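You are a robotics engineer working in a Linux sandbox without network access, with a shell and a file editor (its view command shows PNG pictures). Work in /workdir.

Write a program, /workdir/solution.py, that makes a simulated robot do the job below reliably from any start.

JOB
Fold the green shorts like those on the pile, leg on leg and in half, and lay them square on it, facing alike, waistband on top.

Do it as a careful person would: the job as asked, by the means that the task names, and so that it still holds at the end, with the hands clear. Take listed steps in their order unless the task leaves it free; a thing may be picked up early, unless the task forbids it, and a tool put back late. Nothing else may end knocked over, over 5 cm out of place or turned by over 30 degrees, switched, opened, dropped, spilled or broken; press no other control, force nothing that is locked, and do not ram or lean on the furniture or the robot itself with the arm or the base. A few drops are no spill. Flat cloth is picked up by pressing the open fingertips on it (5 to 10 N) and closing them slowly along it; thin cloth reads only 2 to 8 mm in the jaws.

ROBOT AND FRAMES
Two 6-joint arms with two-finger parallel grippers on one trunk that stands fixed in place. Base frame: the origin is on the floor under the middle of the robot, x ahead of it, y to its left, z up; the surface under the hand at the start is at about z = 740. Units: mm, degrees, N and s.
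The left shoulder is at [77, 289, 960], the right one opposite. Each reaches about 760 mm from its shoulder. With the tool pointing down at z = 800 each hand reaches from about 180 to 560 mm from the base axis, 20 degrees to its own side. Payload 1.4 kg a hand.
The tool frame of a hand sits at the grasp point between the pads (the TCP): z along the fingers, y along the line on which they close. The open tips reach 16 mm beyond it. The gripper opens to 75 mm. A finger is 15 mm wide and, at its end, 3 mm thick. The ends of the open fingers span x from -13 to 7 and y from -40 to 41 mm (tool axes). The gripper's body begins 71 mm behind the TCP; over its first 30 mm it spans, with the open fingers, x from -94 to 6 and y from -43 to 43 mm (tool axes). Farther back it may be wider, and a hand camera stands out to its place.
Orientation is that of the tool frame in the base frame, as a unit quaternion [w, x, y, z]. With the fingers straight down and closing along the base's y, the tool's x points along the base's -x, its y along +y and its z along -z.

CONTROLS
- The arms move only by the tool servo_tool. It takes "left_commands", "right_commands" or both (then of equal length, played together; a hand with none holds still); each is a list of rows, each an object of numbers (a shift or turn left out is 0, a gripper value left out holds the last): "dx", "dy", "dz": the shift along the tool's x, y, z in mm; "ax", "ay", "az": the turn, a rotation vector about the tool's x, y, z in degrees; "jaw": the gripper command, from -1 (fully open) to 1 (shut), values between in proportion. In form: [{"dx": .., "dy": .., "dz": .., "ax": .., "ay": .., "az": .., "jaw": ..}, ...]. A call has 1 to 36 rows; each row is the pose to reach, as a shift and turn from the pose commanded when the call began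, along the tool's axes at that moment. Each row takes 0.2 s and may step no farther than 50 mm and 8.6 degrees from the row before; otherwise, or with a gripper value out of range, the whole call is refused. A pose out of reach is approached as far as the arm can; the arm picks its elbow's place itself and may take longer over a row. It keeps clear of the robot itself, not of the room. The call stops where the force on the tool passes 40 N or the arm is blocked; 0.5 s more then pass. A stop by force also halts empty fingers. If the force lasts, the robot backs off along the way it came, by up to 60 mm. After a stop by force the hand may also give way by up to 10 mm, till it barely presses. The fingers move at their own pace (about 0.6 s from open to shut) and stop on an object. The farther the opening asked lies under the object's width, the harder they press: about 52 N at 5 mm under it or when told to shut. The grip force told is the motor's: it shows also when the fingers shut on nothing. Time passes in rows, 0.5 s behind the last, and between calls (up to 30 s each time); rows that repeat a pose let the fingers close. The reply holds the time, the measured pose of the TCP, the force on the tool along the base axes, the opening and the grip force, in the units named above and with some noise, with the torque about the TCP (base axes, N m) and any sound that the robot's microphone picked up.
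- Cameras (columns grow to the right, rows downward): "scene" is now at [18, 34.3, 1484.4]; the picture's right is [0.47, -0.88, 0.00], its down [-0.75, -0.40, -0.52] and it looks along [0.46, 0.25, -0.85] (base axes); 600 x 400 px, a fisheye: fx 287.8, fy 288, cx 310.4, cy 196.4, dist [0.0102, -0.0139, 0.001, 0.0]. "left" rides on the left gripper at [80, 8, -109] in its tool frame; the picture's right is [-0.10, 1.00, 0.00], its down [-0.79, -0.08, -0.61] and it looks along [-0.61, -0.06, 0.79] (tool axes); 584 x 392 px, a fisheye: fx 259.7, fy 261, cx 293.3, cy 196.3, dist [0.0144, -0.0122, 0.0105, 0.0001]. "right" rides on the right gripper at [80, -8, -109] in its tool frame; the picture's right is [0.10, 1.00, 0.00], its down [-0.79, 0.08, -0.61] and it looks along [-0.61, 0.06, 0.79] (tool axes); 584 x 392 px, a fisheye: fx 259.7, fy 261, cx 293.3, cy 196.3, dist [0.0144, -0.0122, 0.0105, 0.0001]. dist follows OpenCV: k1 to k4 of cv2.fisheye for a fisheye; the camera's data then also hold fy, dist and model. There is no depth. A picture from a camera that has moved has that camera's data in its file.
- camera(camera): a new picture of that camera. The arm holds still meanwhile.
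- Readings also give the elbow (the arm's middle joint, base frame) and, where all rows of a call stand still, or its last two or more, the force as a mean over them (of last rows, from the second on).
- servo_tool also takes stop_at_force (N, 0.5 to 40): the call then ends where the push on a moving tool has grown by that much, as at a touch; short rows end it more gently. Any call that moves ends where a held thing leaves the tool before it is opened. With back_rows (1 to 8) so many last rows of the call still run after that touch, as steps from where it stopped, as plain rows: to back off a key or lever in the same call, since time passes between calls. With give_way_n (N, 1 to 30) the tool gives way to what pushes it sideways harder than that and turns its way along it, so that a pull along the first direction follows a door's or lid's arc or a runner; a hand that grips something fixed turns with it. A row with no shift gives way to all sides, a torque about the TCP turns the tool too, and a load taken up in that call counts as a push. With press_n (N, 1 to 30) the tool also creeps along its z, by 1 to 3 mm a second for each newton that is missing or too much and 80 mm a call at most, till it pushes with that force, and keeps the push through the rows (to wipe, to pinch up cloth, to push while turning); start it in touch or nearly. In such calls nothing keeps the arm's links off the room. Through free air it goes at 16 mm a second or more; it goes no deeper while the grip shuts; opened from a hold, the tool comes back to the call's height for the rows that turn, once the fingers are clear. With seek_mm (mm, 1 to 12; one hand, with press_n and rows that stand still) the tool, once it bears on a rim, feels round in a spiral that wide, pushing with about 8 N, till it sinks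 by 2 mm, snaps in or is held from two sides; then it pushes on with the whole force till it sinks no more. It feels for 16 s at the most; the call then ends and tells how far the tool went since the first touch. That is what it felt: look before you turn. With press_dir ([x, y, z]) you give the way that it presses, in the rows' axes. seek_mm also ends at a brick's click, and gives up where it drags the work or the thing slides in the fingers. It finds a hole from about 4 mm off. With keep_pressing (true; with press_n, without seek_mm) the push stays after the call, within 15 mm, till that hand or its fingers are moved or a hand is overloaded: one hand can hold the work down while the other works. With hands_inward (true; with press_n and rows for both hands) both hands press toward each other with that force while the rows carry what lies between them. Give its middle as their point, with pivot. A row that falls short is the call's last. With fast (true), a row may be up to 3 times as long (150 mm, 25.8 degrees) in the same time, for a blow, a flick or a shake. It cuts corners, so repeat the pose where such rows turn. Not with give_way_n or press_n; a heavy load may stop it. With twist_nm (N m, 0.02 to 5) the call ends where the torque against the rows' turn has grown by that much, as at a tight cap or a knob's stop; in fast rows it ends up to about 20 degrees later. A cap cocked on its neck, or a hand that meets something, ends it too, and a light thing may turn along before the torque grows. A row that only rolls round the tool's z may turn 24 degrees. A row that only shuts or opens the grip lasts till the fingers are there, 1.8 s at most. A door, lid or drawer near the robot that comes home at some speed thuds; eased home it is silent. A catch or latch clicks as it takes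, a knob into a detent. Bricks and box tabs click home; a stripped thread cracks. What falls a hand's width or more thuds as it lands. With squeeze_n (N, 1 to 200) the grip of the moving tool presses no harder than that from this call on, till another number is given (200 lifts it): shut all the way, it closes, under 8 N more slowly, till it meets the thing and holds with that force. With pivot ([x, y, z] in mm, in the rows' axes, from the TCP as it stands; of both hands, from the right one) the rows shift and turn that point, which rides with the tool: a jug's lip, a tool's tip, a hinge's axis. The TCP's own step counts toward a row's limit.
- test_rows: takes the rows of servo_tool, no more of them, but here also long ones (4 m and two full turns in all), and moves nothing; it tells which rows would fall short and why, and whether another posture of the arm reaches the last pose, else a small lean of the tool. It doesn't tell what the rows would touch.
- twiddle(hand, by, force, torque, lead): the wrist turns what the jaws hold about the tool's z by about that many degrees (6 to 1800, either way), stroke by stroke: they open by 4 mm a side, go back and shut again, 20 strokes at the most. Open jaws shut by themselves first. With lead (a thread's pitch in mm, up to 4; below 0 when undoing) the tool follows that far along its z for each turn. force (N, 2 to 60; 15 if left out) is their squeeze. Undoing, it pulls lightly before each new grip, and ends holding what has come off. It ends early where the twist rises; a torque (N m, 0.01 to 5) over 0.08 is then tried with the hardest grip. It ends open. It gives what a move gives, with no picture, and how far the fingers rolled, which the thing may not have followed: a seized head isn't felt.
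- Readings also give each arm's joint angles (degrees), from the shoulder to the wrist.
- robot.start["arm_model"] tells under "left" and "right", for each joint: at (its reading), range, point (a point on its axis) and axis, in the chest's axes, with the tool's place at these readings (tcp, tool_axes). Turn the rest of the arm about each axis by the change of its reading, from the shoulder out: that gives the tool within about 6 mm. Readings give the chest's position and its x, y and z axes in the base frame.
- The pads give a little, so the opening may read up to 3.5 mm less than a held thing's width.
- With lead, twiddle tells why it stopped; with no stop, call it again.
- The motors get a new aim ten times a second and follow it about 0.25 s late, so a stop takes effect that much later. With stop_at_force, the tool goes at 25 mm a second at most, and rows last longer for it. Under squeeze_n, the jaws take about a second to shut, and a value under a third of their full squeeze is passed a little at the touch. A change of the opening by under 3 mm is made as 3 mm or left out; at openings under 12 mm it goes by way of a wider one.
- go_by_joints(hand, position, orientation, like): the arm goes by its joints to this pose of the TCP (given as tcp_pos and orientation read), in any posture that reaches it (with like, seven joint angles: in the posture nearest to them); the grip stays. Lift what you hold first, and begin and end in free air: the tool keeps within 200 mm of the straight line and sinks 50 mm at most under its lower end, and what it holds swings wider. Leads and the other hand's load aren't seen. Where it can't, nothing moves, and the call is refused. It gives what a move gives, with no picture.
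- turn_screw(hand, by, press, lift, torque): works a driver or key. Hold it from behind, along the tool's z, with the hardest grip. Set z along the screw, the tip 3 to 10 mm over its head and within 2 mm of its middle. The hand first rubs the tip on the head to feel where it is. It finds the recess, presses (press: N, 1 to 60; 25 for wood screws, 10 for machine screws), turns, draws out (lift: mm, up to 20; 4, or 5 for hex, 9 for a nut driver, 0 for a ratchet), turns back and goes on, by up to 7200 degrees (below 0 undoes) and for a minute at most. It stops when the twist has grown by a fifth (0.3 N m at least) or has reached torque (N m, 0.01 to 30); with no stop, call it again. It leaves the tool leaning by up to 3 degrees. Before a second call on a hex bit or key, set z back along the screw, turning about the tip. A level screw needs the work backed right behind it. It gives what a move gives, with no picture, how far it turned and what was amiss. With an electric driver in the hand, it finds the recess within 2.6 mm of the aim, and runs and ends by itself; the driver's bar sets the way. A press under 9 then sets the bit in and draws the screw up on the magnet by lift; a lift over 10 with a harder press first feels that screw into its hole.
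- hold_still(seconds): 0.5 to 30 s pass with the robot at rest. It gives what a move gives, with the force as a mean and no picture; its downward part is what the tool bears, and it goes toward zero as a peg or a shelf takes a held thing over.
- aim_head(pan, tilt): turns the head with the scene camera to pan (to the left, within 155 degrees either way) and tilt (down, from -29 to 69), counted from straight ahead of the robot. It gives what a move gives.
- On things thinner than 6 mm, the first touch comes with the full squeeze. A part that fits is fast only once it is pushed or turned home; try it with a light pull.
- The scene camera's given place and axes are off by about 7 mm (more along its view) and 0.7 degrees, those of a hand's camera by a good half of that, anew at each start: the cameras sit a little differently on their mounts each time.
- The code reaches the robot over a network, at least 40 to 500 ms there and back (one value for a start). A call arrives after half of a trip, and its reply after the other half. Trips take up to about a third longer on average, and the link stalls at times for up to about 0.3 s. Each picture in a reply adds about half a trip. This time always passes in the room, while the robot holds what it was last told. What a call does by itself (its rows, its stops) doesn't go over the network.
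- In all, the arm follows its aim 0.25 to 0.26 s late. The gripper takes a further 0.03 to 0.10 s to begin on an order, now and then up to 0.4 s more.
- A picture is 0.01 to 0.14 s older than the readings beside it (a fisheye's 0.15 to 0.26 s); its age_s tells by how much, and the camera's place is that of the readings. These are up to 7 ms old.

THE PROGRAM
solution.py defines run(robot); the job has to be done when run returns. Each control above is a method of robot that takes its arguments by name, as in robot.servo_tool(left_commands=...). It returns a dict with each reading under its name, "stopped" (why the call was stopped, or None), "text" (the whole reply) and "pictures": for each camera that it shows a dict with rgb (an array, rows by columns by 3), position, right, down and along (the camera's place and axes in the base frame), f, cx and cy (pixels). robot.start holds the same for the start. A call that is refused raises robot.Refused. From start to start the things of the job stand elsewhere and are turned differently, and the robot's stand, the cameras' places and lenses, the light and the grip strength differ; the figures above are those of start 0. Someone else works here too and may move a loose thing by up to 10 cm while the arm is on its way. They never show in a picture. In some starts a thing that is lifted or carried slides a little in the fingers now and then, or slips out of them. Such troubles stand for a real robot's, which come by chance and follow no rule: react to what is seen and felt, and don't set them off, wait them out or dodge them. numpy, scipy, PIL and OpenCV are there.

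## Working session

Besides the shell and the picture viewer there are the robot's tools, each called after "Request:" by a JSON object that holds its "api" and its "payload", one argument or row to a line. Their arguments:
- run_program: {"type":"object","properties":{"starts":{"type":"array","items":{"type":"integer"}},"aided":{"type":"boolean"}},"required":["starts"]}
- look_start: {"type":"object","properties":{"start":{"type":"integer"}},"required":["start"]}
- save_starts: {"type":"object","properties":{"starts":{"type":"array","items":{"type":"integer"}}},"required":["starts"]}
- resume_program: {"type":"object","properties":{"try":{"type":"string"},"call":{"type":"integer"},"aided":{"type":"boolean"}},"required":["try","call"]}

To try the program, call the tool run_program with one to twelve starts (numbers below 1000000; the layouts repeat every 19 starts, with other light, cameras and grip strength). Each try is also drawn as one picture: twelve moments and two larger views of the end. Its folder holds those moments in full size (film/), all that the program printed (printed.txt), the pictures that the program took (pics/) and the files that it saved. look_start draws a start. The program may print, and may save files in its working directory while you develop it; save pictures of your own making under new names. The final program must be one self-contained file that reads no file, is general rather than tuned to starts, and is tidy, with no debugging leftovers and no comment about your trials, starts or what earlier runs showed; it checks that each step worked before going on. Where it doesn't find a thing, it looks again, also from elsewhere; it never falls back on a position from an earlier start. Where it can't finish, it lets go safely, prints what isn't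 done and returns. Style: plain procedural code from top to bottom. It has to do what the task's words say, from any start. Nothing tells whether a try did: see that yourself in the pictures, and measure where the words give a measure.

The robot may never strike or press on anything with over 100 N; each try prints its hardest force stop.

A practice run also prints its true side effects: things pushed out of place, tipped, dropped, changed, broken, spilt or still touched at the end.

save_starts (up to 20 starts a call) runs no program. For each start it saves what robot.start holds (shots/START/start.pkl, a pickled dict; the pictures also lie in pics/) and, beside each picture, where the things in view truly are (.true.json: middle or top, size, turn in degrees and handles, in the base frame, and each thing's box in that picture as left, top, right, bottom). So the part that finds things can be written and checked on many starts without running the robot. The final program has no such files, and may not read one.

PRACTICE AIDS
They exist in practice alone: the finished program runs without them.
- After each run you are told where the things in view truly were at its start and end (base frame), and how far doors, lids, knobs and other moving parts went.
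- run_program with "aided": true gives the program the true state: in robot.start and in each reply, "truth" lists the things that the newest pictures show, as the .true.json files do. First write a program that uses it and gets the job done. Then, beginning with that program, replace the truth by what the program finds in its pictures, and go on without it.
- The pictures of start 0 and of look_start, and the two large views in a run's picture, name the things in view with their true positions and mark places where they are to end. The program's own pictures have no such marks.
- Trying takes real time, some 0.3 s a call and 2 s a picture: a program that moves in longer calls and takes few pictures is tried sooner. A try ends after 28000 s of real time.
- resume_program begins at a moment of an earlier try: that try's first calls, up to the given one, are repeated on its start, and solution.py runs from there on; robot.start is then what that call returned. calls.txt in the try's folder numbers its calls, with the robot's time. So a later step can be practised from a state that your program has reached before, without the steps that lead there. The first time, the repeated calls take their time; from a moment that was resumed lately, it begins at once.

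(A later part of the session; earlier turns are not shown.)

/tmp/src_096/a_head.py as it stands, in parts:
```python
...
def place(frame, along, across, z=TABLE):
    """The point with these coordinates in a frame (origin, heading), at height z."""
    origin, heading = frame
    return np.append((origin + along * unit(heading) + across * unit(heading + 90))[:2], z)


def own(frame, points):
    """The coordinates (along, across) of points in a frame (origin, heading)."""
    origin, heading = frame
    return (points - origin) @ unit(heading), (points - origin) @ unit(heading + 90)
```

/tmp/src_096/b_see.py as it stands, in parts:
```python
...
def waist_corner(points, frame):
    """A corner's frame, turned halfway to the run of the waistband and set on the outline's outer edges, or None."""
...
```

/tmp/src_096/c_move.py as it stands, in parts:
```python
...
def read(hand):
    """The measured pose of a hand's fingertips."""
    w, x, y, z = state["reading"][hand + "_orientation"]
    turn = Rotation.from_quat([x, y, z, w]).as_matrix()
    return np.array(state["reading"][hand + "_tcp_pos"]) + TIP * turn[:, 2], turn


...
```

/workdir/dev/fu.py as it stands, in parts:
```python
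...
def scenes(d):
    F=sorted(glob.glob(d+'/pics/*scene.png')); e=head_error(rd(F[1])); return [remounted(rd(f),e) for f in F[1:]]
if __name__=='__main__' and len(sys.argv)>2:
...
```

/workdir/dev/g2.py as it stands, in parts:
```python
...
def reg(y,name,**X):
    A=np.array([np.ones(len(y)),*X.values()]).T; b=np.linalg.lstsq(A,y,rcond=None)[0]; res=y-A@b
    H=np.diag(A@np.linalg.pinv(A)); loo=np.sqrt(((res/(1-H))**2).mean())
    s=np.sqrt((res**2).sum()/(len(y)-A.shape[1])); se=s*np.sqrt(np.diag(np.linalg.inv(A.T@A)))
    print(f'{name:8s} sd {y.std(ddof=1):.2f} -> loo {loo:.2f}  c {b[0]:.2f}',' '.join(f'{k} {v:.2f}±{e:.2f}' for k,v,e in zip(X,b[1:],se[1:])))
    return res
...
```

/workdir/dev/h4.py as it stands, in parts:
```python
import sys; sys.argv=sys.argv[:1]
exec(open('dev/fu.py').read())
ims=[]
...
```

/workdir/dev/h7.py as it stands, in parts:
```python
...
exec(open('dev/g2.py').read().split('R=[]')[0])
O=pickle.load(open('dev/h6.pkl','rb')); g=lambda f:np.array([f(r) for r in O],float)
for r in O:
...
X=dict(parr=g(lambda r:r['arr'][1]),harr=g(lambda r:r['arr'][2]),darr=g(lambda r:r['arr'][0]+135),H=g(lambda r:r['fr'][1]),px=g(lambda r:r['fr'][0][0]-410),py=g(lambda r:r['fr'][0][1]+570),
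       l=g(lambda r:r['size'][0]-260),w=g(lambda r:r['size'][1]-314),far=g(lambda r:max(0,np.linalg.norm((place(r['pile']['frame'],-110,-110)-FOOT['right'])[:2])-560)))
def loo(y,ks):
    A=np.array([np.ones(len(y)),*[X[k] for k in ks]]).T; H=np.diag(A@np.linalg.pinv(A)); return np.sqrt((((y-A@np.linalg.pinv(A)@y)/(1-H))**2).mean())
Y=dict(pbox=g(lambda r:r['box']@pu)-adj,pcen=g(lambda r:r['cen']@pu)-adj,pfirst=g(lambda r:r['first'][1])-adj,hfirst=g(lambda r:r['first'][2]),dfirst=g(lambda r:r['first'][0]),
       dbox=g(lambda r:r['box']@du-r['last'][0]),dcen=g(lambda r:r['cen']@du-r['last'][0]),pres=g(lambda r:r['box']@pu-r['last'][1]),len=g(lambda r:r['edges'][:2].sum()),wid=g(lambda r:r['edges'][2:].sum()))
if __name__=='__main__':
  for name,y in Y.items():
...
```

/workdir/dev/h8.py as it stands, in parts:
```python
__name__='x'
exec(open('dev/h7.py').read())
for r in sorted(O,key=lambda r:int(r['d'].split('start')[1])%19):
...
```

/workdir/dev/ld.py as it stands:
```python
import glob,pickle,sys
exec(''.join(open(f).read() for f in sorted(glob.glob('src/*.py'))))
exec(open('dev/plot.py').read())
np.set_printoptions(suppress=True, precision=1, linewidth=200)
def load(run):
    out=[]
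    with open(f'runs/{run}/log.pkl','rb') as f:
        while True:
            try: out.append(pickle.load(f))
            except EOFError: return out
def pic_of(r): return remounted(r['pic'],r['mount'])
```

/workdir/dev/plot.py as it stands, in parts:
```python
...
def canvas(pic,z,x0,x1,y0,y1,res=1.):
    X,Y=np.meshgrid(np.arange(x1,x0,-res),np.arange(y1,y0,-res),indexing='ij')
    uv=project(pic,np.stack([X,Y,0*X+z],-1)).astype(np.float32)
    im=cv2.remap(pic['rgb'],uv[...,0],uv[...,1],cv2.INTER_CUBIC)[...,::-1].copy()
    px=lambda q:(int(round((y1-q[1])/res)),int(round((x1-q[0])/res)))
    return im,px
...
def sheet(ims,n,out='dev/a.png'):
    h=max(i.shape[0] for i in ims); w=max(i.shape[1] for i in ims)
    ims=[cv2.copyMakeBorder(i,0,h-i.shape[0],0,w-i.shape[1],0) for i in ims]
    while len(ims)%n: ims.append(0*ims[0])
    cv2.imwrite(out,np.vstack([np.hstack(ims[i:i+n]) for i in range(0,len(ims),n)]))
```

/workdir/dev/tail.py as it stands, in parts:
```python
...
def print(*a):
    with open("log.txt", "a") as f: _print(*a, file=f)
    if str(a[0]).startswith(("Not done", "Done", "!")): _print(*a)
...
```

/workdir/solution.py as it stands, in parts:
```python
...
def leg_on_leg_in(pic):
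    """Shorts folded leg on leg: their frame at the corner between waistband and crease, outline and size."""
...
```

```bash
cd /workdir; cat > dev/j1.py <<'E'
import sys; sys.argv=sys.argv[:1]+['x']
src=open('dev/h7.py').read().split("if __name__")[0]; exec(src)
def seen(b,pile):
    a,c=own(pile['frame'],b['outline'])
    return np.array([np.percentile(a,98),-np.percentile(a,2),np.percentile(c,98),-np.percentile(c,2)])-np.repeat([pile['length'],pile['width']],2)/2
for r in O:
    pile=r['pile']; r['s1']=seen(r['Bs'][-2],pile); r['s0']=seen(r['Bs'][-3],pile)
    dp=lambda b:np.array([*own((pile['frame'][0],pile['frame'][1]-128),place(b['frame'],*-r['tc'],0)),b['frame'][1]-pile['frame'][1]])
    r['held']=dp(r['Bs'][-3]); r['mv']=r['last'][0]-r['held'][0]
    r['s0m']=r['s0']+r['mv']*np.array([-.62,.62,-.79,.79])
    print(r['d'],r['size'].round(),'arr',np.round(r['arr']),'first',np.round(r['first']),'last',np.round(r['last']),'mv',round(r['mv']),'truth',r['edges'].round(),'held',r['s0m'].round(),'free',r['s1'].round(), '***' if abs(r['edges']).max()>21 else '')
for i,n in enumerate(('far','near','left','right')):
    y=g(lambda r:r['edges'][i])
    reg(y,n,held=g(lambda r:r['s0m'][i])); reg(y,n,free=g(lambda r:r['s1'][i]))
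    reg(y,n,d=g(lambda r:r['last'][0]),p=g(lambda r:r['last'][1]),h=g(lambda r:r['last'][2]),l=X['l'],w=X['w'])
    reg(y,n,held=g(lambda r:r['s0m'][i]),d=g(lambda r:r['last'][0]),p=g(lambda r:r['last'][1]),h=g(lambda r:r['last'][2]),l=X['l'],w=X['w'])
E
python3 dev/j1.py
```

```text
093_start157 [256. 312.] arr [-115.    1.    1.] first [-14.  -6.   5.] last [-2. -8.  6.] mv -1 truth [ -0.  10.   2. -10.] held [-4. -7. 12.  9.] free [-4.  7. 13. 12.] 
093_start159 [266. 314.] arr [-130.  -19.   -6.] first [-15.   2.   5.] last [ 2. -4.  2.] mv -1 truth [ 0.  8. -6.  4.] held [ 0. -0.  2.  6.] free [-0.  7.  2.  4.] 
093_start161 [270. 313.] arr [-136.  -17.   -4.] first [-10.  13.   4.] last [-0. 15.  3.] mv 2 truth [ 13. -14. -16.  10.] held [ 13. -10.  -5.  75.] free [14. -9. -6. 29.] 
093_start162 [264. 312.] arr [-128.  -18.    1.] first [-15.   0.   5.] last [-1. -1.  3.] mv 5 truth [ 5. -4. -1. -0.] held [ 3. -1.  3. 11.] free [ 3.  0.  3. -5.] 
093_start163 [272. 304.] arr [-123.   -8.    6.] first [-21.   1.   2.] last [-2. -0.  3.] mv 0 truth [ 6. -0. -8. -2.] held [13.  1.  1.  4.] free [13.  3. -0. -1.] 
093_start164 [246. 324.] arr [-153.   16.   18.] first [-6. -7.  2.] last [-0. -9.  4.] mv 5 truth [-16.  21.   5.   9.] held [-6. -3. 11. 21.] free [-9. 16. 14. 27.] 
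093_start165 [256. 319.] arr [-156.   11.    7.] first [-13.  -4.   4.] last [-1. -5.  3.] mv 0 truth [ 0. -3.  2.  4.] held [  3. -11.   5.   3.] free [ 4. -1.  6.  4.] 
093_start166 [269. 310.] arr [-128.   -9.  -10.] first [-16.   9.   0.] last [0. 7. 0.] mv 0 truth [ 10.  -4. -16.   3.] held [ 20. -12.  -6.  15.] free [20. -4. -6. 14.] 
093_start167 [263. 308.] arr [-169.  -15.    4.] first [-11.  -5.   3.] last [-3. -5.  3.] mv -1 truth [ -4.  -3.  -3. -10.] held [ 1. -2.  5. 12.] free [ 1.  1.  6. -5.] 
093_start168 [249. 308.] arr [-122.  -23.   -5.] first [-23.  -5.   6.] last [-9. -7.  5.] mv 3 truth [ -8.  -1.  15. -31.] held [-5. -1. 17. -5.] free [ -4.  -1.  18. -12.] ***
093_start170 [258. 313.] arr [-116.  -35.  -13.] first [-18.  -3.   8.] last [-2. -5.  5.] mv 0 truth [ -1.   0.   7. -10.] held [-0. -2.  8. -9.] free [-1.  1.  8. -8.] 
093_start180 [265. 306.] arr [-143.  -16.   -1.] first [-5.  4.  4.] last [-1.  3.  3.] mv -1 truth [ 4. -8. -6. -3.] held [ 6. -7. -1. 68.] free [ 6. -6. -1. 41.] 
094_start209 [264. 312.] arr [-121.  -19.   -1.] first [-17.  -6.   4.] last [-3. -6.  3.] mv 0 truth [  3.  -2.  11. -19.] held [  3.  -2.   7. -18.] free [  2.   1.   7. -18.] 
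094_start210 [272. 325.] arr [-155.  -12.    7.] first [-22.  -1.  10.] last [  5. -12.   4.] mv -1 truth [-7. 20.  6.  5.] held [-6. 12. 10.  6.] free [-7. 24. 10.  6.] 
094_start211 [261. 323.] arr [-128.  -25.    1.] first [-14. -14.   4.] last [ -1. -13.   5.] mv 0 truth [-6.  1. 15. -3.] held [-6.  2. 17. -5.] free [-6.  3. 17. -5.] 
094_start212 [261. 313.] arr [-160.  -17.    5.] first [-18. -11.   4.] last [  2. -12.   3.] mv 0 truth [-10.  -0.  10.  -7.] held [-7.  0. 10. 11.] free [-7.  2. 10. 11.] 
094_start213 [268. 322.] arr [-149.   -9.    2.] first [-19.  -6.   6.] last [-1. -8.  4.] mv 0 truth [1. 4. 5. 5.] held [ 2.  1.  8. 21.] free [ 2.  4.  8. 22.] 
094_start215 [261. 315.] arr [-133.   -4.    3.] first [ -7. -11.   5.] last [ -2. -10.   6.] mv 0 truth [-7.  0.  6. -9.] held [-1. -3. 15. -9.] free [-1.  3. 15. -8.] 
094_start217 [270. 310.] arr [-135.   -9.  -15.] first [-18.  -5.   4.] last [-2. -9.  5.] mv 0 truth [  2.  -5.   6. -12.] held [  6. -12.  10. -15.] free [  3.   1.  10. -14.] 
094_start218 [270. 315.] arr [-131.  -32.    2.] first [-2. -8.  3.] last [-2. -8.  4.] mv 0 truth [ 5.  4. 18. -3.] held [-1.  6. 10. 76.] free [-1.  7. 11. 17.] 
094_start219 [263. 313.] arr [-122.  -21.   -2.] first [-20.  -2.   3.] last [ 6. -5.  0.] mv 0 truth [-9.  3. -9. -5.] held [-5. -7. -2. 42.] free [-5.  6. -1. -3.] 
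094_start221 [254. 314.] arr [-124.   23.   10.] first [-6. -2.  4.] last [ 0. -2.  5.] mv -1 truth [-3.  1. -5.  2.] held [  4. -18.   7.  -4.] free [ 4.  3.  5. -2.] 
094_start225 [257. 314.] arr [-122.  -11.   -3.] first [-16.   9.   3.] last [16.  4. -0.] mv 0 truth [ -8.  15. -23.   3.] held [ -7.  -0. -15.  53.] free [ -7.  18. -15.  33.] ***
094_start226 [257. 323.] arr [-118.   26.   -3.] first [-12.  12.  -4.] last [ 0. 14. -3.] mv -1 truth [ 16.  -5. -21.  18.] held [ 25. -29.  -7.  13.] free [25. -4. -8. 13.] ***
095_start229 [258. 294.] arr [-162.  -14.   -3.] first [-23.  -1.   5.] last [ 1. -5.  3.] mv 0 truth [  1.  -0. -14. -10.] held [-2. -0. -8. -7.] free [ -2.   2.  -8. -11.] 
095_start233 [260. 319.] arr [-150.   25.   14.] first [-15.   8.   2.] last [1. 5. 3.] mv 0 truth [ 11.   7. -12.   9.] held [  9. -14.  -1.  35.] free [ 9.  6.  1. 33.] 
095_start235 [245. 308.] arr [-158.    5.    2.] first [-15.  -3.   7.] last [-3. -5.  5.] mv 0 truth [-11.  -1.  -5.  -1.] held [-7. -1.  6. 18.] free [-7. -0.  7. 17.] 
095_start237 [266. 310.] arr [-129.  -27.   -0.] first [-3. -1.  2.] last [-1. -0.  2.] mv 2 truth [ 2. -8.  1. -6.] held [ 2. -8.  6. 53.] free [ 2. -2.  5. -9.] 
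095_start239 [256. 307.] arr [-128.   -6.    2.] first [-17.  -2.   5.] last [12. -6.  4.] mv 0 truth [-13.   7. -19.  10.] held [-11.   1.  -6.  25.] free [-11.   8.  -6.  19.] 
095_start240 [251. 318.] arr [-132.   35.    5.] first [-9. 11.  6.] last [2. 5. 3.] mv 0 truth [ -2.   9. -14.   7.] held [ 15. -21.  -0.  26.] free [14.  5. -0. 22.] 
095_start241 [268. 314.] arr [-155.   19.    9.] first [-20.   9.   1.] last [-3. 10.  1.] mv -1 truth [ 10.  -3. -16.   9.] held [ 26. -13.  -2.  10.] free [27. -4. -3. 11.] 
095_start242 [271. 321.] arr [-132.   11.  -12.] first [-16.  12.  -1.] last [ 1. 16.  0.] mv -1 truth [ 14.  -4. -22.  16.] held [ 25. -12.  -8.  22.] free [25. -6. -8. 17.] ***
095_start243 [269. 304.] arr [-172.   -5.    3.] first [-22.  10.   3.] last [7. 9. 1.] mv 0 truth [  7.   2. -26.   6.] held [  8.  -5. -16.  52.] free [  8.   6. -16.  46.] ***
095_start244 [237. 311.] arr [-128.  -11.    3.] first [-13.  -0.   8.] last [ 1. -2.  6.] mv 0 truth [-23.  10.   9.  -6.] held [-13.   9.   8.  51.] free [-14.  10.   8.  -3.] ***
095_start245 [258. 325.] arr [-119.   23.    3.] first [-8.  9. -1.] last [-1. 12.  1.] mv 0 truth [ 13.  -0. -15.  16.] held [ 21. -26.  -1.  22.] free [21. -2. -1. 20.] 
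095_start246 [252. 314.] arr [-128.    0.   -7.] first [-15.   8.   7.] last [1. 2. 3.] mv -1 truth [-1.  3. -3.  3.] held [ -1. -18.  -0.   8.] free [0. 4. 0. 7.] 
096_start249 [269. 331.] arr [-125.  -17.   11.] first [-13. -14.   7.] last [ -4. -16.   6.] mv 0 truth [ 6.  0. 50. -8.] held [-2.  3. 27. -0.] free [-3.  8. 27. -0.] ***
096_start251 [267. 312.] arr [-124.  -23.    9.] first [-13. -13.   6.] last [ -3. -15.   5.] mv 0 truth [ -4.  10.   8. -18.] held [ -4.  12.  15. -14.] free [-4. 14. 15. -7.] 
096_start253 [262. 315.] arr [-124.    0.    9.] first [-19.   2.   5.] last [-1. -1.  3.] mv -2 truth [ 6.  4. -9.  5.] held [ 7. -7.  2. 23.] free [ 5.  2.  2. 24.] 
096_start255 [268. 332.] arr [-132.   -2.   17.] first [-21.   1.  10.] last [ 2. -7.  6.] mv 0 truth [-4. 20.  7.  6.] held [-4.  7. 11. 33.] free [-4. 21. 14. 33.] 
096_start256 [268. 318.] arr [-141.  -33.    5.] first [ 3. -2.  4.] last [ 7. -3.  3.] mv 3 truth [-3.  1.  0.  5.] held [-6.  5.  5. 64.] free [-4.  6.  7. 11.] 
096_start257 [264. 313.] arr [-120.  -20.   -2.] first [ 2. -2. -1.] last [ 2. -2. -2.] mv 0 truth [ -0.  -3. -13.  -2.] held [  1. -13.  -1.  33.] free [ 1.  4. -2.  3.] 
096_start259 [258. 316.] arr [-129.    6.    5.] first [-10.   8.   1.] last [-4.  6.  2.] mv 0 truth [  4.  -2. -10.   6.] held [ 19. -21.  -1.  -2.] free [17. -0. -1. -2.] 
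096_start260 [253. 329.] arr [-146.   -1.   15.] first [-11.  -1.   3.] last [-0. -3.  3.] mv -1 truth [-4.  8.  1. 12.] held [ -2. -10.  10.  13.] free [-1.  5. 11. 13.] 
096_start261 [265. 314.] arr [-154.    7.    7.] first [-22.  16.   5.] last [-0.  5. -2.] mv 0 truth [  8.  15. -16.   6.] held [20. -6. -6.  3.] free [21. 15. -5.  3.] 
096_start262 [261. 321.] arr [-165.   -8.    5.] first [-32.   9.   7.] last [2. 0. 2.] mv 0 truth [ 0.  7. -4.  4.] held [-1. -5.  1. 33.] free [-2. 13.  1. 29.] 
096_start263 [262. 304.] arr [-128.   -6.    3.] first [-12.   8.   3.] last [2. 6. 1.] mv 0 truth [  6.  -3. -17.  -2.] held [ 5. -4. -7. 53.] free [ 6.  3. -5.  2.] 
096_start264 [257. 319.] arr [-151.   21.   11.] first [-6. 17. -3.] last [-3. 16. -4.] mv 1 truth [ 25. -23. -20.  11.] held [ 29. -32.  -7.  11.] free [ 29. -13.  -6.  10.] ***
far      sd 8.83 -> loo 4.74  c -1.97 held 0.71±0.06
far      sd 8.83 -> loo 4.64  c -1.97 free 0.72±0.06
far      sd 8.83 -> loo 4.41  c 2.91 d -0.80±0.14 p 0.62±0.10 h -0.68±0.36 l 0.53±0.08 w 0.09±0.08
far      sd 8.83 -> loo 4.29  c 1.09 held 0.24±0.15 d -0.55±0.21 p 0.41±0.16 h -0.43±0.38 l 0.45±0.09 w 0.06±0.08
near     sd 8.31 -> loo 7.54  c 4.44 held 0.41±0.11
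near     sd 8.31 -> loo 3.34  c -2.07 free 1.04±0.06
near     sd 8.31 -> loo 7.07  c -0.22 d 0.92±0.23 p -0.35±0.16 h 0.52±0.58 l -0.19±0.12 w 0.35±0.12
near     sd 8.31 -> loo 6.78  c 4.04 held 0.38±0.15 d 0.66±0.24 p -0.12±0.17 h -0.03±0.59 l -0.31±0.12 w 0.42±0.12
left     sd 13.78 -> loo 5.44  c -8.18 held 1.47±0.08
left     sd 13.78 -> loo 5.59  c -8.52 free 1.45±0.09
left     sd 13.78 -> loo 6.67  c -8.18 d -1.04±0.22 p -1.01±0.15 h 1.18±0.54 l 0.11±0.11 w 0.51±0.12
left     sd 13.78 -> loo 5.75  c -8.28 held 1.47±0.38 d 0.17±0.37 p -0.12±0.26 h -0.08±0.57 l 0.14±0.10 w -0.05±0.18
right    sd 9.77 -> loo 9.54  c -2.19 held 0.13±0.06
right    sd 9.77 -> loo 7.98  c -3.22 free 0.40±0.07
right    sd 9.77 -> loo 6.12  c 0.21 d 0.81±0.19 p 0.77±0.13 h 0.16±0.49 l -0.02±0.10 w 0.66±0.10
right    sd 9.77 -> loo 6.22  c 0.34 held -0.01±0.04 d 0.85±0.22 p 0.79±0.15 h 0.21±0.51 l -0.02±0.10 w 0.66±0.11
```

```bash
cd /workdir; cat > dev/j2.py <<'E'
import sys,io,contextlib
with contextlib.redirect_stdout(io.StringIO()): exec(open('dev/j1.py').read())
from scipy.stats import norm
G=np.array([-.7,.7,-.95,.8]); rng=np.random.default_rng(0)
T=g(lambda r:r['edges']); D=g(lambda r:r['last'][0]); D0=g(lambda r:r['first'][0]); Pp=g(lambda r:r['last'][1]); Hh=g(lambda r:r['last'][2]); S=g(lambda r:r['s0m'])
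def pfail(delta,sd=3.5,jn=4):
    out=0
    for n in np.linspace(-1.6,1.6,9)*sd:
        dl=np.maximum(delta+n,D0-D); e=T+dl[:,None]*G
        out=out+1-np.prod(norm.cdf((25-e)/jn)-norm.cdf((-25-e)/jn),1)
    return out/9
print('as run',pfail(0*D,0).mean().round(3)*100)
for t in (-6,-4,-2,0,2): print('d ->',t,(pfail(t-D).mean()*100).round(1))
ds=np.arange(-30,45.)
def best(E,pw): return np.array([ds[np.argmin((abs(e+ds[:,None]*G)**pw).sum(1))] for e in E])
for pw in (2,4,8): print('oracle',pw,(pfail(best(T,pw)).mean()*100).round(1))
E=np.array([-2+.71*S[:,0],-.2+.7*D-.35*Pp+.5*Hh-.19*X['l']+.35*X['w'],-8.2+1.47*S[:,2],.2+.8*D+.77*Pp+.66*X['w']]).T
for pw in (2,4,8): print('pred',pw,(pfail(best(E,pw)).mean()*100).round(1))
# linear: pull till d = c + k*(left seen at d=0)
L0=S[:,2]+0.7*D; F0=S[:,0]+0.6*D
print('L0',L0.mean(),L0.std())
for k in (0,.3,.5,.7,.9,1.2):
    print(k,[ (c,(pfail(c+k*(L0-3)-D).mean()*100).round(1)) for c in (-5,-3,-1,1,3)])
b=best(T,6)+D
reg(b,'best',L0=L0); reg(b,'best',L0=L0,w=X['w']); reg(b,'best',L0=L0,l=X['l'],w=X['w']); reg(b,'best',L0=L0,F0=F0,l=X['l'],w=X['w']); reg(b,'best',L0=L0,F0=F0,l=X['l'],w=X['w'],p=Pp)
for r,a,c in zip(O,pfail(-D),pfail(best(E,4))):
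    if max(a,c)>.08: print(r['d'],r['edges'].round(),round(r['last'][0]),round(a*100),round(c*100))
E
python3 dev/j2.py
```

```text
as run 10.4
d -> -6 8.7
d -> -4 7.7
d -> -2 7.6
d -> 0 8.5
d -> 2 10.5
oracle 2 5.2
oracle 4 4.4
oracle 8 4.3
pred 2 7.1
pred 4 7.1
pred 8 7.4
L0 3.4136317405676855 7.541955886540516
0 [(-5, np.float64(8.1)), (-3, np.float64(7.5)), (-1, np.float64(7.9)), (1, np.float64(9.4)), (3, np.float64(11.9))]
0.3 [(-5, np.float64(8.1)), (-3, np.float64(7.5)), (-1, np.float64(7.5)), (1, np.float64(8.4)), (3, np.float64(10.3))]
0.5 [(-5, np.float64(8.8)), (-3, np.float64(8.2)), (-1, np.float64(8.1)), (1, np.float64(8.7)), (3, np.float64(10.2))]
0.7 [(-5, np.float64(9.8)), (-3, np.float64(9.2)), (-1, np.float64(9.1)), (1, np.float64(9.5)), (3, np.float64(10.6))]
0.9 [(-5, np.float64(11.1)), (-3, np.float64(10.5)), (-1, np.float64(10.3)), (1, np.float64(10.7)), (3, np.float64(11.7))]
1.2 [(-5, np.float64(12.9)), (-3, np.float64(12.7)), (-1, np.float64(12.9)), (1, np.float64(13.6)), (3, np.float64(14.8))]
best     sd 6.03 -> loo 5.65  c -2.35 L0 0.39±0.10
best     sd 6.03 -> loo 5.77  c -2.43 L0 0.44±0.11 w -0.13±0.11
best     sd 6.03 -> loo 5.35  c -2.89 L0 0.48±0.10 l 0.30±0.09 w -0.15±0.10
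best     sd 6.03 -> loo 5.47  c -3.52 L0 0.58±0.21 F0 0.09±0.15 l 0.28±0.10 w -0.20±0.14
best     sd 6.03 -> loo 5.48  c -3.55 L0 0.76±0.29 F0 0.02±0.17 l 0.31±0.11 w -0.26±0.15 p 0.24±0.26
093_start161 [ 13. -14. -16.  10.] 0 7 9
093_start164 [-16.  21.   5.   9.] 0 23 17
093_start168 [ -8.  -1.  15. -31.] -9 43 44
094_start226 [ 16.  -5. -21.  18.] 0 31 18
095_start241 [ 10.  -3. -16.   9.] -3 13 9
095_start242 [ 14.  -4. -22.  16.] 1 26 13
095_start243 [  7.   2. -26.   6.] 7 12 7
095_start244 [-23.  10.   9.  -6.] 1 27 15
095_start245 [ 13.  -0. -15.  16.] -1 10 3
096_start249 [ 6.  0. 50. -8.] -4 100 99
096_start255 [-4. 20.  7.  6.] 2 10 9
096_start264 [ 25. -23. -20.  11.] -3 71 76
```

```bash
cd /workdir; grep -h "^FOLD_ROLL\|slant = " runs/093_start157/solution.py runs/094_start209/solution.py runs/095_start229/solution.py runs/096_start249/solution.py; cat > dev/j3.py <<'E'
import sys; sys.argv=sys.argv[:1]
exec(open('dev/fu.py').read())
O=pickle.load(open('dev/h6.pkl','rb')); ims=[]
for r in O:
    d='runs/'+r['d']; S=scenes(d); F=sorted(glob.glob(d+'/pics/*scene.png'))[1:]; N=[int(os.path.basename(f)[:3]) for f in F]
    k=max(i for i in range(len(N)-1) if N[i+1]-N[i]>18 and i<len(N)-6)
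    r['folded']=leg_on_leg_in(S[k])
    if r['d'] in ('096_start249','096_start255','096_start260','096_start263','095_start229','095_start243'):
        for pic,z in ((S[k],753),(S[k+1],750)):
            im,px=canvas(pic,z,130,720,-250,380,630/600)
            ims.append(np.clip(im*(215/np.percentile(im,90)),0,255).astype(np.uint8)); cv2.putText(ims[-1],r['d'],(4,14),0,0.5,(0,0,255),1)
pickle.dump(O,open('dev/j3.pkl','wb')); sheet([cv2.resize(i,None,fx=.78,fy=.78) for i in ims],4)
E
python3 dev/j3.py
```

```text
FOLD_ROLL, FOLD_SHRINK = 11., 44.               # the second fold gains this much length as it rolls out, and loses this much width
    slant = np.clip((pile["width"] + FOLD_SHRINK - width) / 330, 0.03, 0.165)
FOLD_ROLL, FOLD_SHRINK = 11., 47.               # the second fold gains this much length as it rolls out, and loses this much width
    slant = np.clip((pile["width"] + FOLD_SHRINK - width) / 330, 0.03, 0.165)
FOLD_ROLL, FOLD_SHRINK = 11., 47.               # the second fold gains this much length as it rolls out, and loses this much width
    slant = np.clip((pile["width"] + FOLD_SHRINK - width) / 330, 0.03, 0.165)
FOLD_ROLL, FOLD_SHRINK = 11., 47.               # the second fold gains this much length as it rolls out, and loses this much width
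    slant = np.clip((pile["width"] + FOLD_SHRINK - width) / 330, 0.03, 0.165)
```

View /workdir/dev/a.png

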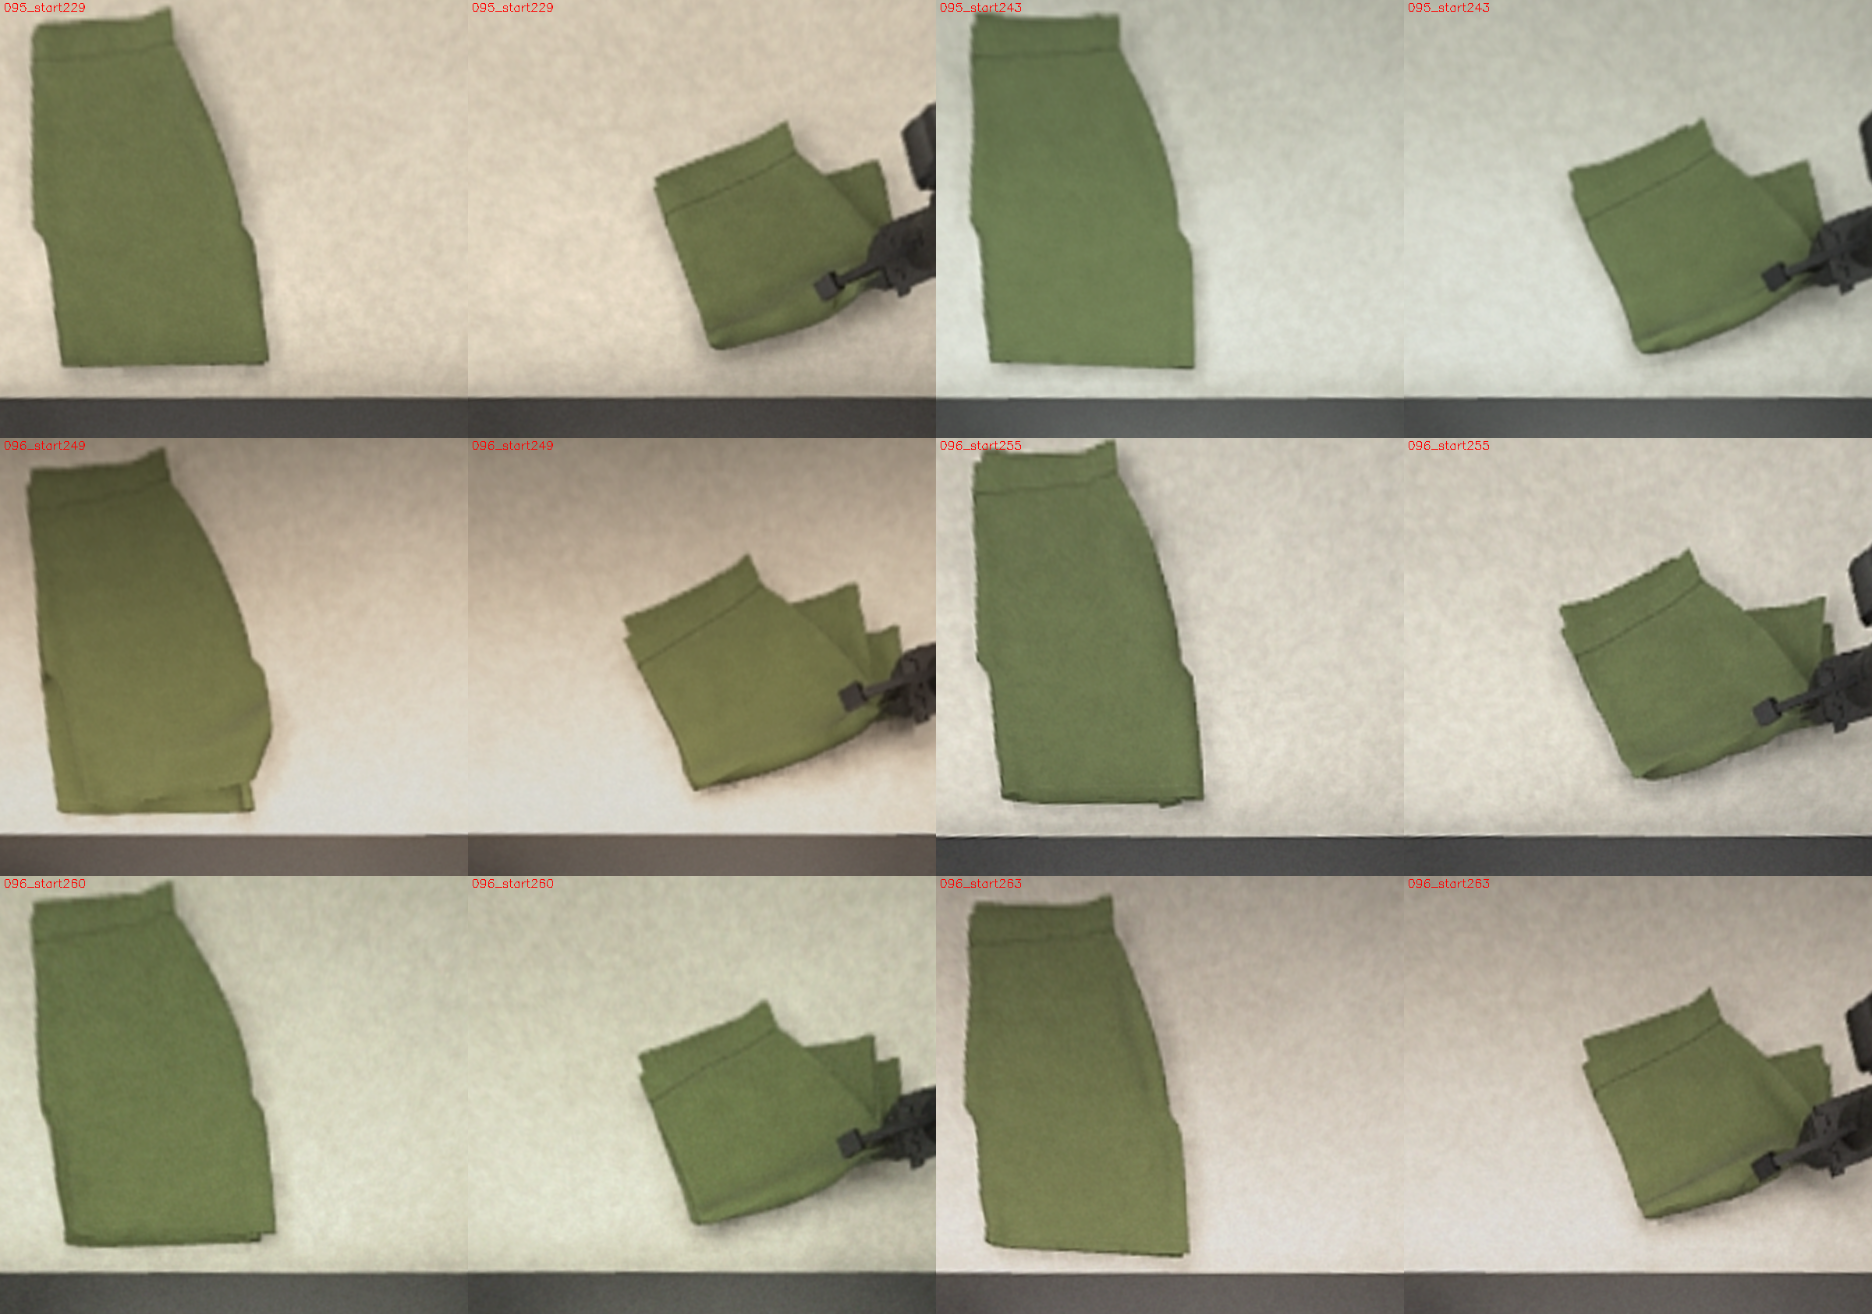

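```bash
cd /workdir; cat > dev/j4.py <<'E'
import sys,itertools; sys.argv=sys.argv[:1]+['x']
exec(open('dev/h7.py').read().split("if __name__")[0].replace('dev/h6.pkl','dev/j3.pkl'))
for r in O:
    f=r['folded']; fr=waist_corner(f['outline'],f['frame']) or f['frame']; a,c=own(fr,f['outline'])
    r['W']=W=-np.percentile(c[a<-380],1)
    r['slant']=np.clip((r['pile']['width']+(44 if r['d']<'094' else 47)-W)/330,.03,.165)
    r['prof']=[-c[abs(a-s)<20].min() for s in (-30,-150,-260,-320,-370,-420)]
    r['left']=[c[abs(a-s)<20].max() for s in (-30,-150,-240,-330,-420)]
    r['L']=f['length']; r['turn']=fr[1]-f['frame'][1]; r['hd']=fr[1]
    print(r['d'],round(W),round(r['slant'],3),np.round(r['prof']),np.round(r['left']),round(r['L']),round(r['turn'],1),round(r['hd'],1),'->',r['size'].round(),round(r['edges'][2:].sum()))
F=dict(W=g(lambda r:r['W']),sl=g(lambda r:330*r['slant']),L=g(lambda r:r['L']),turn=g(lambda r:r['turn']),hd=g(lambda r:r['hd']))
for i in range(6): F[f'p{i}']=g(lambda r:r['prof'][i])
for i in range(5): F[f'l{i}']=g(lambda r:r['left'][i])
F={k:v-v.mean() for k,v in F.items()}; X.update(F)
for name,y in (('w',g(lambda r:r['size'][1])),('wid',Y['wid'])):
  reg(y,name,W=F['W'],sl=F['sl'])
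  for n in (1,2,3,4):
    for ks in sorted(itertools.combinations(F,n),key=lambda ks:loo(y,ks))[:3]: reg(y,name,**{k:X[k] for k in ks})
E
python3 dev/j4.py
```

```text
093_start157 296 0.144 [206. 256. 277. 294. 296. 296.] [ -3.  -0.   2. -15. -19.] 468 1.5 3.0 -> [256. 312.] -7
093_start159 308 0.11 [208. 258. 284. 303. 306. 308.] [ -4.  -1.   2. -10. -17.] 465 1.1 1.6 -> [266. 314.] -3
093_start161 304 0.125 [206. 259. 279. 298. 300. 302.] [ -4.  -1.   2. -13. -18.] 474 1.1 3.1 -> [270. 313.] -6
093_start162 307 0.117 [206. 255. 283. 297. 303. 307.] [ -2.  -3.   3. -13. -13.] 477 1.8 2.3 -> [264. 312.] -1
093_start163 305 0.123 [203. 257. 281. 298. 302. 304.] [ -2.  -1.   1.  -5. -14.] 469 0.5 3.0 -> [272. 304.] -10
093_start164 316 0.092 [205. 257. 290. 305. 311. 316.] [  1.  -0.  -0. -19. -26.] 471 0.1 -1.9 -> [246. 324.] 14
093_start165 305 0.123 [209. 267. 285. 302. 303. 305.] [ -3.  -1.   1. -11. -17.] 473 1.5 2.5 -> [256. 319.] 6
093_start166 305 0.122 [205. 253. 280. 297. 301. 304.] [ -1.  -1.   1. -15. -17.] 474 1.0 1.0 -> [269. 310.] -14
093_start167 310 0.107 [203. 255. 283. 302. 305. 308.] [  2.  -1.   0. -19. -26.] 475 -0.3 1.2 -> [263. 308.] -13
093_start168 294 0.153 [206. 258. 276. 291. 292. 293.] [  0.  -1.   4. -13. -18.] 471 0.8 0.3 -> [249. 308.] -16
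093_start170 304 0.129 [205. 259. 281. 298. 301. 303.] [ -3.  -0.   1. -13. -16.] 476 1.0 0.0 -> [258. 313.] -3
093_start180 312 0.094 [204. 259. 284. 303. 308. 312.] [  0.   0.  -1. -18. -25.] 479 -0.6 1.4 -> [265. 306.] -8
094_start209 306 0.123 [201. 250. 277. 295. 301. 305.] [  0.  -1.   3. -12. -16.] 474 0.8 0.8 -> [264. 312.] -8
094_start210 300 0.146 [209. 262. 282. 296. 299. 300.] [ -3.  -2.   3.  -9. -11.] 471 1.6 6.1 -> [272. 325.] 11
094_start211 304 0.136 [209. 263. 284. 300. 303. 304.] [ -3.  -0.   1. -10. -16.] 477 1.0 5.5 -> [261. 323.] 12
094_start212 306 0.122 [203. 254. 281. 299. 302. 304.] [  1.  -0.   1.  -9. -15.] 473 -0.2 2.3 -> [261. 313.] 3
094_start213 303 0.138 [206. 253. 279. 298. 301. 303.] [ -3.   0.   3. -13. -21.] 469 1.3 6.3 -> [268. 322.] 10
094_start215 302 0.139 [210. 259. 282. 298. 300. 302.] [ -2.  -1.   3.  -8. -13.] 476 1.3 3.3 -> [261. 315.] -3
094_start217 299 0.15 [207. 253. 276. 291. 294. 298.] [ -3.  -1.   2. -10. -16.] 481 1.4 3.9 -> [270. 310.] -6
094_start218 306 0.123 [207. 263. 284. 301. 304. 306.] [ -3.  -1.   2.  -9. -15.] 472 1.4 3.9 -> [270. 315.] 15
094_start219 303 0.136 [204. 262. 282. 298. 300. 302.] [ -2.   0.   1. -10. -13.] 476 0.4 0.9 -> [263. 313.] -14
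094_start221 306 0.13 [199. 255. 278. 298. 302. 305.] [ -3.  -1.   3. -16. -20.] 473 1.3 -1.2 -> [254. 314.] -3
094_start225 297 0.153 [206. 257. 277. 293. 295. 297.] [ -0.   0.   3. -13. -15.] 474 0.5 2.0 -> [257. 314.] -20
094_start226 295 0.16 [202. 259. 275. 293. 293. 294.] [ -0.  -0.   2. -12. -14.] 483 0.3 3.8 -> [257. 323.] -3
095_start229 310 0.112 [205. 252. 280. 299. 304. 308.] [ -5.  -1.   2. -16. -24.] 468 1.5 2.0 -> [258. 294.] -24
095_start233 302 0.149 [207. 259. 281. 299. 301. 302.] [ -0.  -1.   2. -16. -24.] 465 0.6 1.6 -> [260. 319.] -2
095_start235 301 0.145 [207. 258. 280. 297. 299. 301.] [  1.  -1.   2. -12. -16.] 471 0.7 -0.3 -> [245. 308.] -6
095_start237 304 0.126 [204. 259. 280. 298. 300. 303.] [ -3.  -1.   2. -13. -19.] 472 1.3 3.8 -> [266. 310.] -4
095_start239 307 0.124 [205. 258. 280. 298. 303. 306.] [ -1.  -1.   1. -16. -23.] 473 0.4 1.4 -> [256. 307.] -9
095_start240 304 0.131 [205. 258. 282. 297. 300. 302.] [ -6.  -0.   1. -17. -20.] 478 2.0 2.0 -> [251. 318.] -7
095_start241 300 0.151 [203. 256. 277. 293. 298. 299.] [ -1.  -2.   4. -10. -12.] 476 1.6 4.1 -> [268. 314.] -7
095_start242 306 0.13 [209. 262. 285. 302. 304. 306.] [ -0.  -1.   3. -10. -18.] 471 1.1 3.6 -> [271. 321.] -6
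095_start243 306 0.133 [203. 258. 282. 301. 303. 305.] [  0.  -3.  -0. -14. -20.] 473 -0.1 -0.6 -> [269. 304.] -20
095_start244 311 0.108 [209. 263. 285. 302. 307. 309.] [ -0.  -0.   3. -11. -20.] 470 0.7 -0.8 -> [237. 311.] 3
095_start245 296 0.157 [207. 258. 279. 293. 295. 296.] [ -0.  -0.   3. -13. -15.] 476 1.2 3.2 -> [258. 325.] 1
095_start246 292 0.165 [203. 249. 270. 287. 290. 291.] [  0.  -1.   3. -11. -11.] 475 0.9 0.4 -> [252. 314.] -1
096_start249 300 0.14 [205. 260. 285. 302. 303. 292.] [-0. -1.  2.  1. -3.] 481 0.5 5.0 -> [269. 331.] 41
096_start251 314 0.104 [209. 262. 286. 304. 310. 313.] [ -3.  -1.   2. -12. -19.] 468 0.9 1.9 -> [267. 312.] -10
096_start253 291 0.165 [205. 257. 278. 292. 292. 292.] [ -2.  -0.   4.  -7. -11.] 473 1.1 5.1 -> [262. 315.] -4
096_start255 307 0.135 [207. 256. 278. 298. 302. 306.] [  1.  -1.  -2. -20. -26.] 475 -0.5 0.5 -> [268. 332.] 13
096_start256 303 0.138 [204. 258. 279. 297. 300. 302.] [ -3.  -1.   2. -14. -19.] 475 1.4 3.9 -> [268. 318.] 6
096_start257 308 0.116 [205. 260. 282. 300. 304. 308.] [ -3.  -0.   1. -14. -16.] 475 0.7 0.2 -> [264. 313.] -15
096_start259 304 0.132 [204. 260. 282. 299. 301. 304.] [ -5.   0.   2. -14. -16.] 479 2.1 4.1 -> [258. 316.] -4
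096_start260 307 0.123 [211. 266. 286. 303. 305. 306.] [ -2.  -1.   2.  -9. -16.] 474 1.1 3.6 -> [253. 329.] 13
096_start261 306 0.129 [199. 258. 281. 298. 303. 306.] [ -3.  -2.   1. -17. -19.] 475 1.5 0.5 -> [265. 314.] -9
096_start262 303 0.14 [208. 260. 283. 301. 302. 303.] [ -0.  -0.   1. -14. -24.] 470 0.5 3.0 -> [261. 321.] 0
096_start263 305 0.128 [205. 253. 278. 296. 300. 303.] [ -0.  -1.   2. -16. -22.] 469 0.7 -0.8 -> [262. 304.] -19
096_start264 303 0.142 [208. 262. 283. 299. 302. 303.] [ -2.  -1.   0. -13. -18.] 476 0.8 1.3 -> [257. 319.] -9
w        sd 7.39 -> loo 7.18  c 314.74 W 1.23±0.61 sl 1.46±0.57
w        sd 7.39 -> loo 7.02  c 314.74 p1 0.79±0.27
w        sd 7.39 -> loo 7.09  c 314.74 hd 1.43±0.52
w        sd 7.39 -> loo 7.17  c 314.74 p0 0.92±0.39
w        sd 7.39 -> loo 6.13  c 314.74 sl 1.03±0.21 p2 1.59±0.33
w        sd 7.39 -> loo 6.27  c 314.74 sl 1.23±0.25 p3 1.66±0.37
w        sd 7.39 -> loo 6.29  c 314.74 sl 1.73±0.35 p4 1.96±0.44
w        sd 7.39 -> loo 6.06  c 314.74 sl 0.97±0.21 L 0.35±0.22 p2 1.58±0.33
w        sd 7.39 -> loo 6.07  c 314.74 sl 1.19±0.24 L 0.46±0.22 p3 1.73±0.35
w        sd 7.39 -> loo 6.10  c 314.74 sl 1.72±0.34 L 0.47±0.22 p4 2.05±0.43
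w        sd 7.39 -> loo 6.02  c 314.74 sl 1.51±0.34 L 0.55±0.22 p0 0.65±0.34 p4 1.76±0.44
w        sd 7.39 -> loo 6.05  c 314.74 sl 1.52±0.36 L 0.47±0.22 p3 1.00±0.71 p4 1.01±0.85
w        sd 7.39 -> loo 6.11  c 314.74 sl 1.48±0.35 L 0.41±0.22 p2 0.93±0.48 p4 1.13±0.63
wid      sd 11.51 -> loo 12.00  c -3.06 W 0.64±1.02 sl 0.66±0.96
wid      sd 11.51 -> loo 11.03  c -3.06 hd 2.42±0.79
wid      sd 11.51 -> loo 11.29  c -3.06 p2 1.06±0.45
wid      sd 11.51 -> loo 11.32  c -3.06 p1 0.91±0.44
wid      sd 11.51 -> loo 9.60  c -3.06 p4 3.93±0.75 p5 -3.18±0.62
wid      sd 11.51 -> loo 10.53  c -3.06 W -3.65±0.85 p4 4.58±1.01
wid      sd 11.51 -> loo 10.65  c -3.06 hd 2.51±0.74 p2 1.12±0.41
wid      sd 11.51 -> loo 9.46  c -3.06 L 0.41±0.35 p4 3.91±0.74 p5 -3.08±0.63
wid      sd 11.51 -> loo 9.69  c -3.06 p4 3.64±0.81 p5 -2.75±0.76 l4 0.38±0.39
wid      sd 11.51 -> loo 9.75  c -3.06 hd 1.70±0.73 p4 3.50±0.74 p5 -2.63±0.64
wid      sd 11.51 -> loo 9.59  c -3.06 L 0.35±0.34 hd 1.65±0.73 p4 3.49±0.74 p5 -2.55±0.64
wid      sd 11.51 -> loo 9.65  c -3.06 L 0.42±0.35 p3 0.37±1.16 p4 3.50±1.49 p5 -2.98±0.71
wid      sd 11.51 -> loo 9.66  c -3.06 L 0.42±0.35 p4 3.52±0.89 p5 -2.66±0.81 l3 0.38±0.47
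```

```bash
cd /workdir; cat > dev/j5.py <<'E'
import sys,io,contextlib
with contextlib.redirect_stdout(io.StringIO()): exec(open('dev/j4.py').read())
ok=g(lambda r:r['d']!='096_start249')>0
for r in O:
    f=r['folded']; fr=waist_corner(f['outline'],f['frame']) or f['frame']; a,c=own(fr,f['outline'])
    r['hip']=-np.median(c[(a<-120)&(a>-360)&(c<-150)]) ; r['hip2']=-np.mean([c[abs(a-s)<12].min() for s in range(-120,-380,-20)])
    r['hip3']=-np.mean([c[abs(a-s)<12].min() for s in range(-240,-380,-20)]); r['hip4']=-np.mean([c[abs(a-s)<12].min() for s in range(-20,-380,-20)])
    Q=r['Q']; r['own']=np.linalg.norm(Q[5]-Q[1:3].mean(0))
for k in ('hip','hip2','hip3','hip4'): v=g(lambda r:r[k]); print(k,v.mean().round(1),v.std().round(1)); F[k]=v-v.mean()
print('slant',g(lambda r:r['slant']).mean(),g(lambda r:r['slant']).std(),'pile w',g(lambda r:r['pile']['width']).mean(),g(lambda r:r['pile']['width']).std())
for name,y in (('w',g(lambda r:r['size'][1])),('wid',Y['wid']),('len',Y['len']),('l',g(lambda r:r['size'][0]))):
  for k in ('W','p2','p4','hip2','hip3','hip4'):
    reg(y[ok],name,sl=F['sl'][ok],**{k:F[k][ok]})
  reg(y[ok],name,sl=F['sl'][ok],hip2=F['hip2'][ok],hd=F['hd'][ok],L=F['L'][ok],turn=F['turn'][ok])
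print([round(F[k][~ok][0],1) for k in ('hip2','hip3','hip4','sl')])
E
python3 dev/j5.py
```

```text
hip 277.6 3.7
hip2 277.0 3.3
hip3 291.0 3.6
hip4 260.3 3.0
slant 0.13160764220327817 0.01682698963692709 pile w 301.11591928526946 1.2386026483559132
w        sd 7.06 -> loo 6.72  c 314.36 sl 1.61±0.54 W 1.44±0.57
w        sd 7.06 -> loo 6.07  c 314.55 sl 0.96±0.21 p2 1.45±0.34
w        sd 7.06 -> loo 6.22  c 314.55 sl 1.59±0.36 p4 1.77±0.46
w        sd 7.06 -> loo 6.34  c 314.51 sl 0.71±0.19 hip2 1.18±0.32
w        sd 7.06 -> loo 6.27  c 314.57 sl 1.02±0.24 hip3 1.45±0.38
w        sd 7.06 -> loo 6.34  c 314.49 sl 0.62±0.18 hip4 1.24±0.33
w        sd 7.06 -> loo 6.80  c 314.58 sl 0.59±0.21 hip2 1.10±0.34 hd 0.61±0.57 L 0.24±0.24 turn -0.77±1.63
wid      sd 9.57 -> loo 9.85  c -4.05 sl 1.05±0.79 W 1.18±0.84
wid      sd 9.57 -> loo 9.28  c -3.85 sl 0.66±0.32 p2 1.54±0.52
wid      sd 9.57 -> loo 9.45  c -3.86 sl 1.29±0.55 p4 1.82±0.69
wid      sd 9.57 -> loo 9.60  c -3.91 sl 0.36±0.29 hip2 1.14±0.48
wid      sd 9.57 -> loo 9.57  c -3.85 sl 0.65±0.37 hip3 1.37±0.58
wid      sd 9.57 -> loo 9.51  c -3.92 sl 0.30±0.27 hip4 1.29±0.50
wid      sd 9.57 -> loo 9.89  c -3.83 sl 0.06±0.31 hip2 0.85±0.50 hd 1.73±0.84 L 0.06±0.35 turn -0.48±2.41
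len      sd 7.94 -> loo 7.90  c 2.60 sl 1.35±0.63 W 1.11±0.67
len      sd 7.94 -> loo 7.88  c 2.69 sl 0.59±0.28 p2 0.51±0.45
len      sd 7.94 -> loo 7.56  c 2.75 sl 1.34±0.44 p4 1.38±0.56
len      sd 7.94 -> loo 7.98  c 2.65 sl 0.43±0.24 hip2 0.19±0.41
len      sd 7.94 -> loo 7.92  c 2.69 sl 0.59±0.31 hip3 0.48±0.49
len      sd 7.94 -> loo 8.01  c 2.64 sl 0.39±0.23 hip4 0.13±0.43
len      sd 7.94 -> loo 8.34  c 2.59 sl 0.39±0.27 hip2 0.08±0.43 hd 0.45±0.73 L -0.47±0.31 turn 0.52±2.09
l        sd 7.62 -> loo 8.05  c 261.02 sl 0.46±0.64 W 0.55±0.68
l        sd 7.62 -> loo 8.12  c 261.01 sl -0.15±0.28 p2 -0.27±0.45
l        sd 7.62 -> loo 8.07  c 261.07 sl 0.23±0.47 p4 0.37±0.59
l        sd 7.62 -> loo 8.14  c 261.03 sl -0.08±0.24 hip2 -0.13±0.41
l        sd 7.62 -> loo 8.12  c 261.03 sl -0.07±0.31 hip3 -0.06±0.49
l        sd 7.62 -> loo 8.15  c 261.03 sl -0.06±0.23 hip4 -0.10±0.43
l        sd 7.62 -> loo 7.06  c 261.15 sl -0.48±0.23 hip2 -0.60±0.36 hd 2.75±0.61 L -0.09±0.26 turn -2.45±1.76
[np.float64(3.3), np.float64(4.1), np.float64(2.7), np.float64(2.8)]
```

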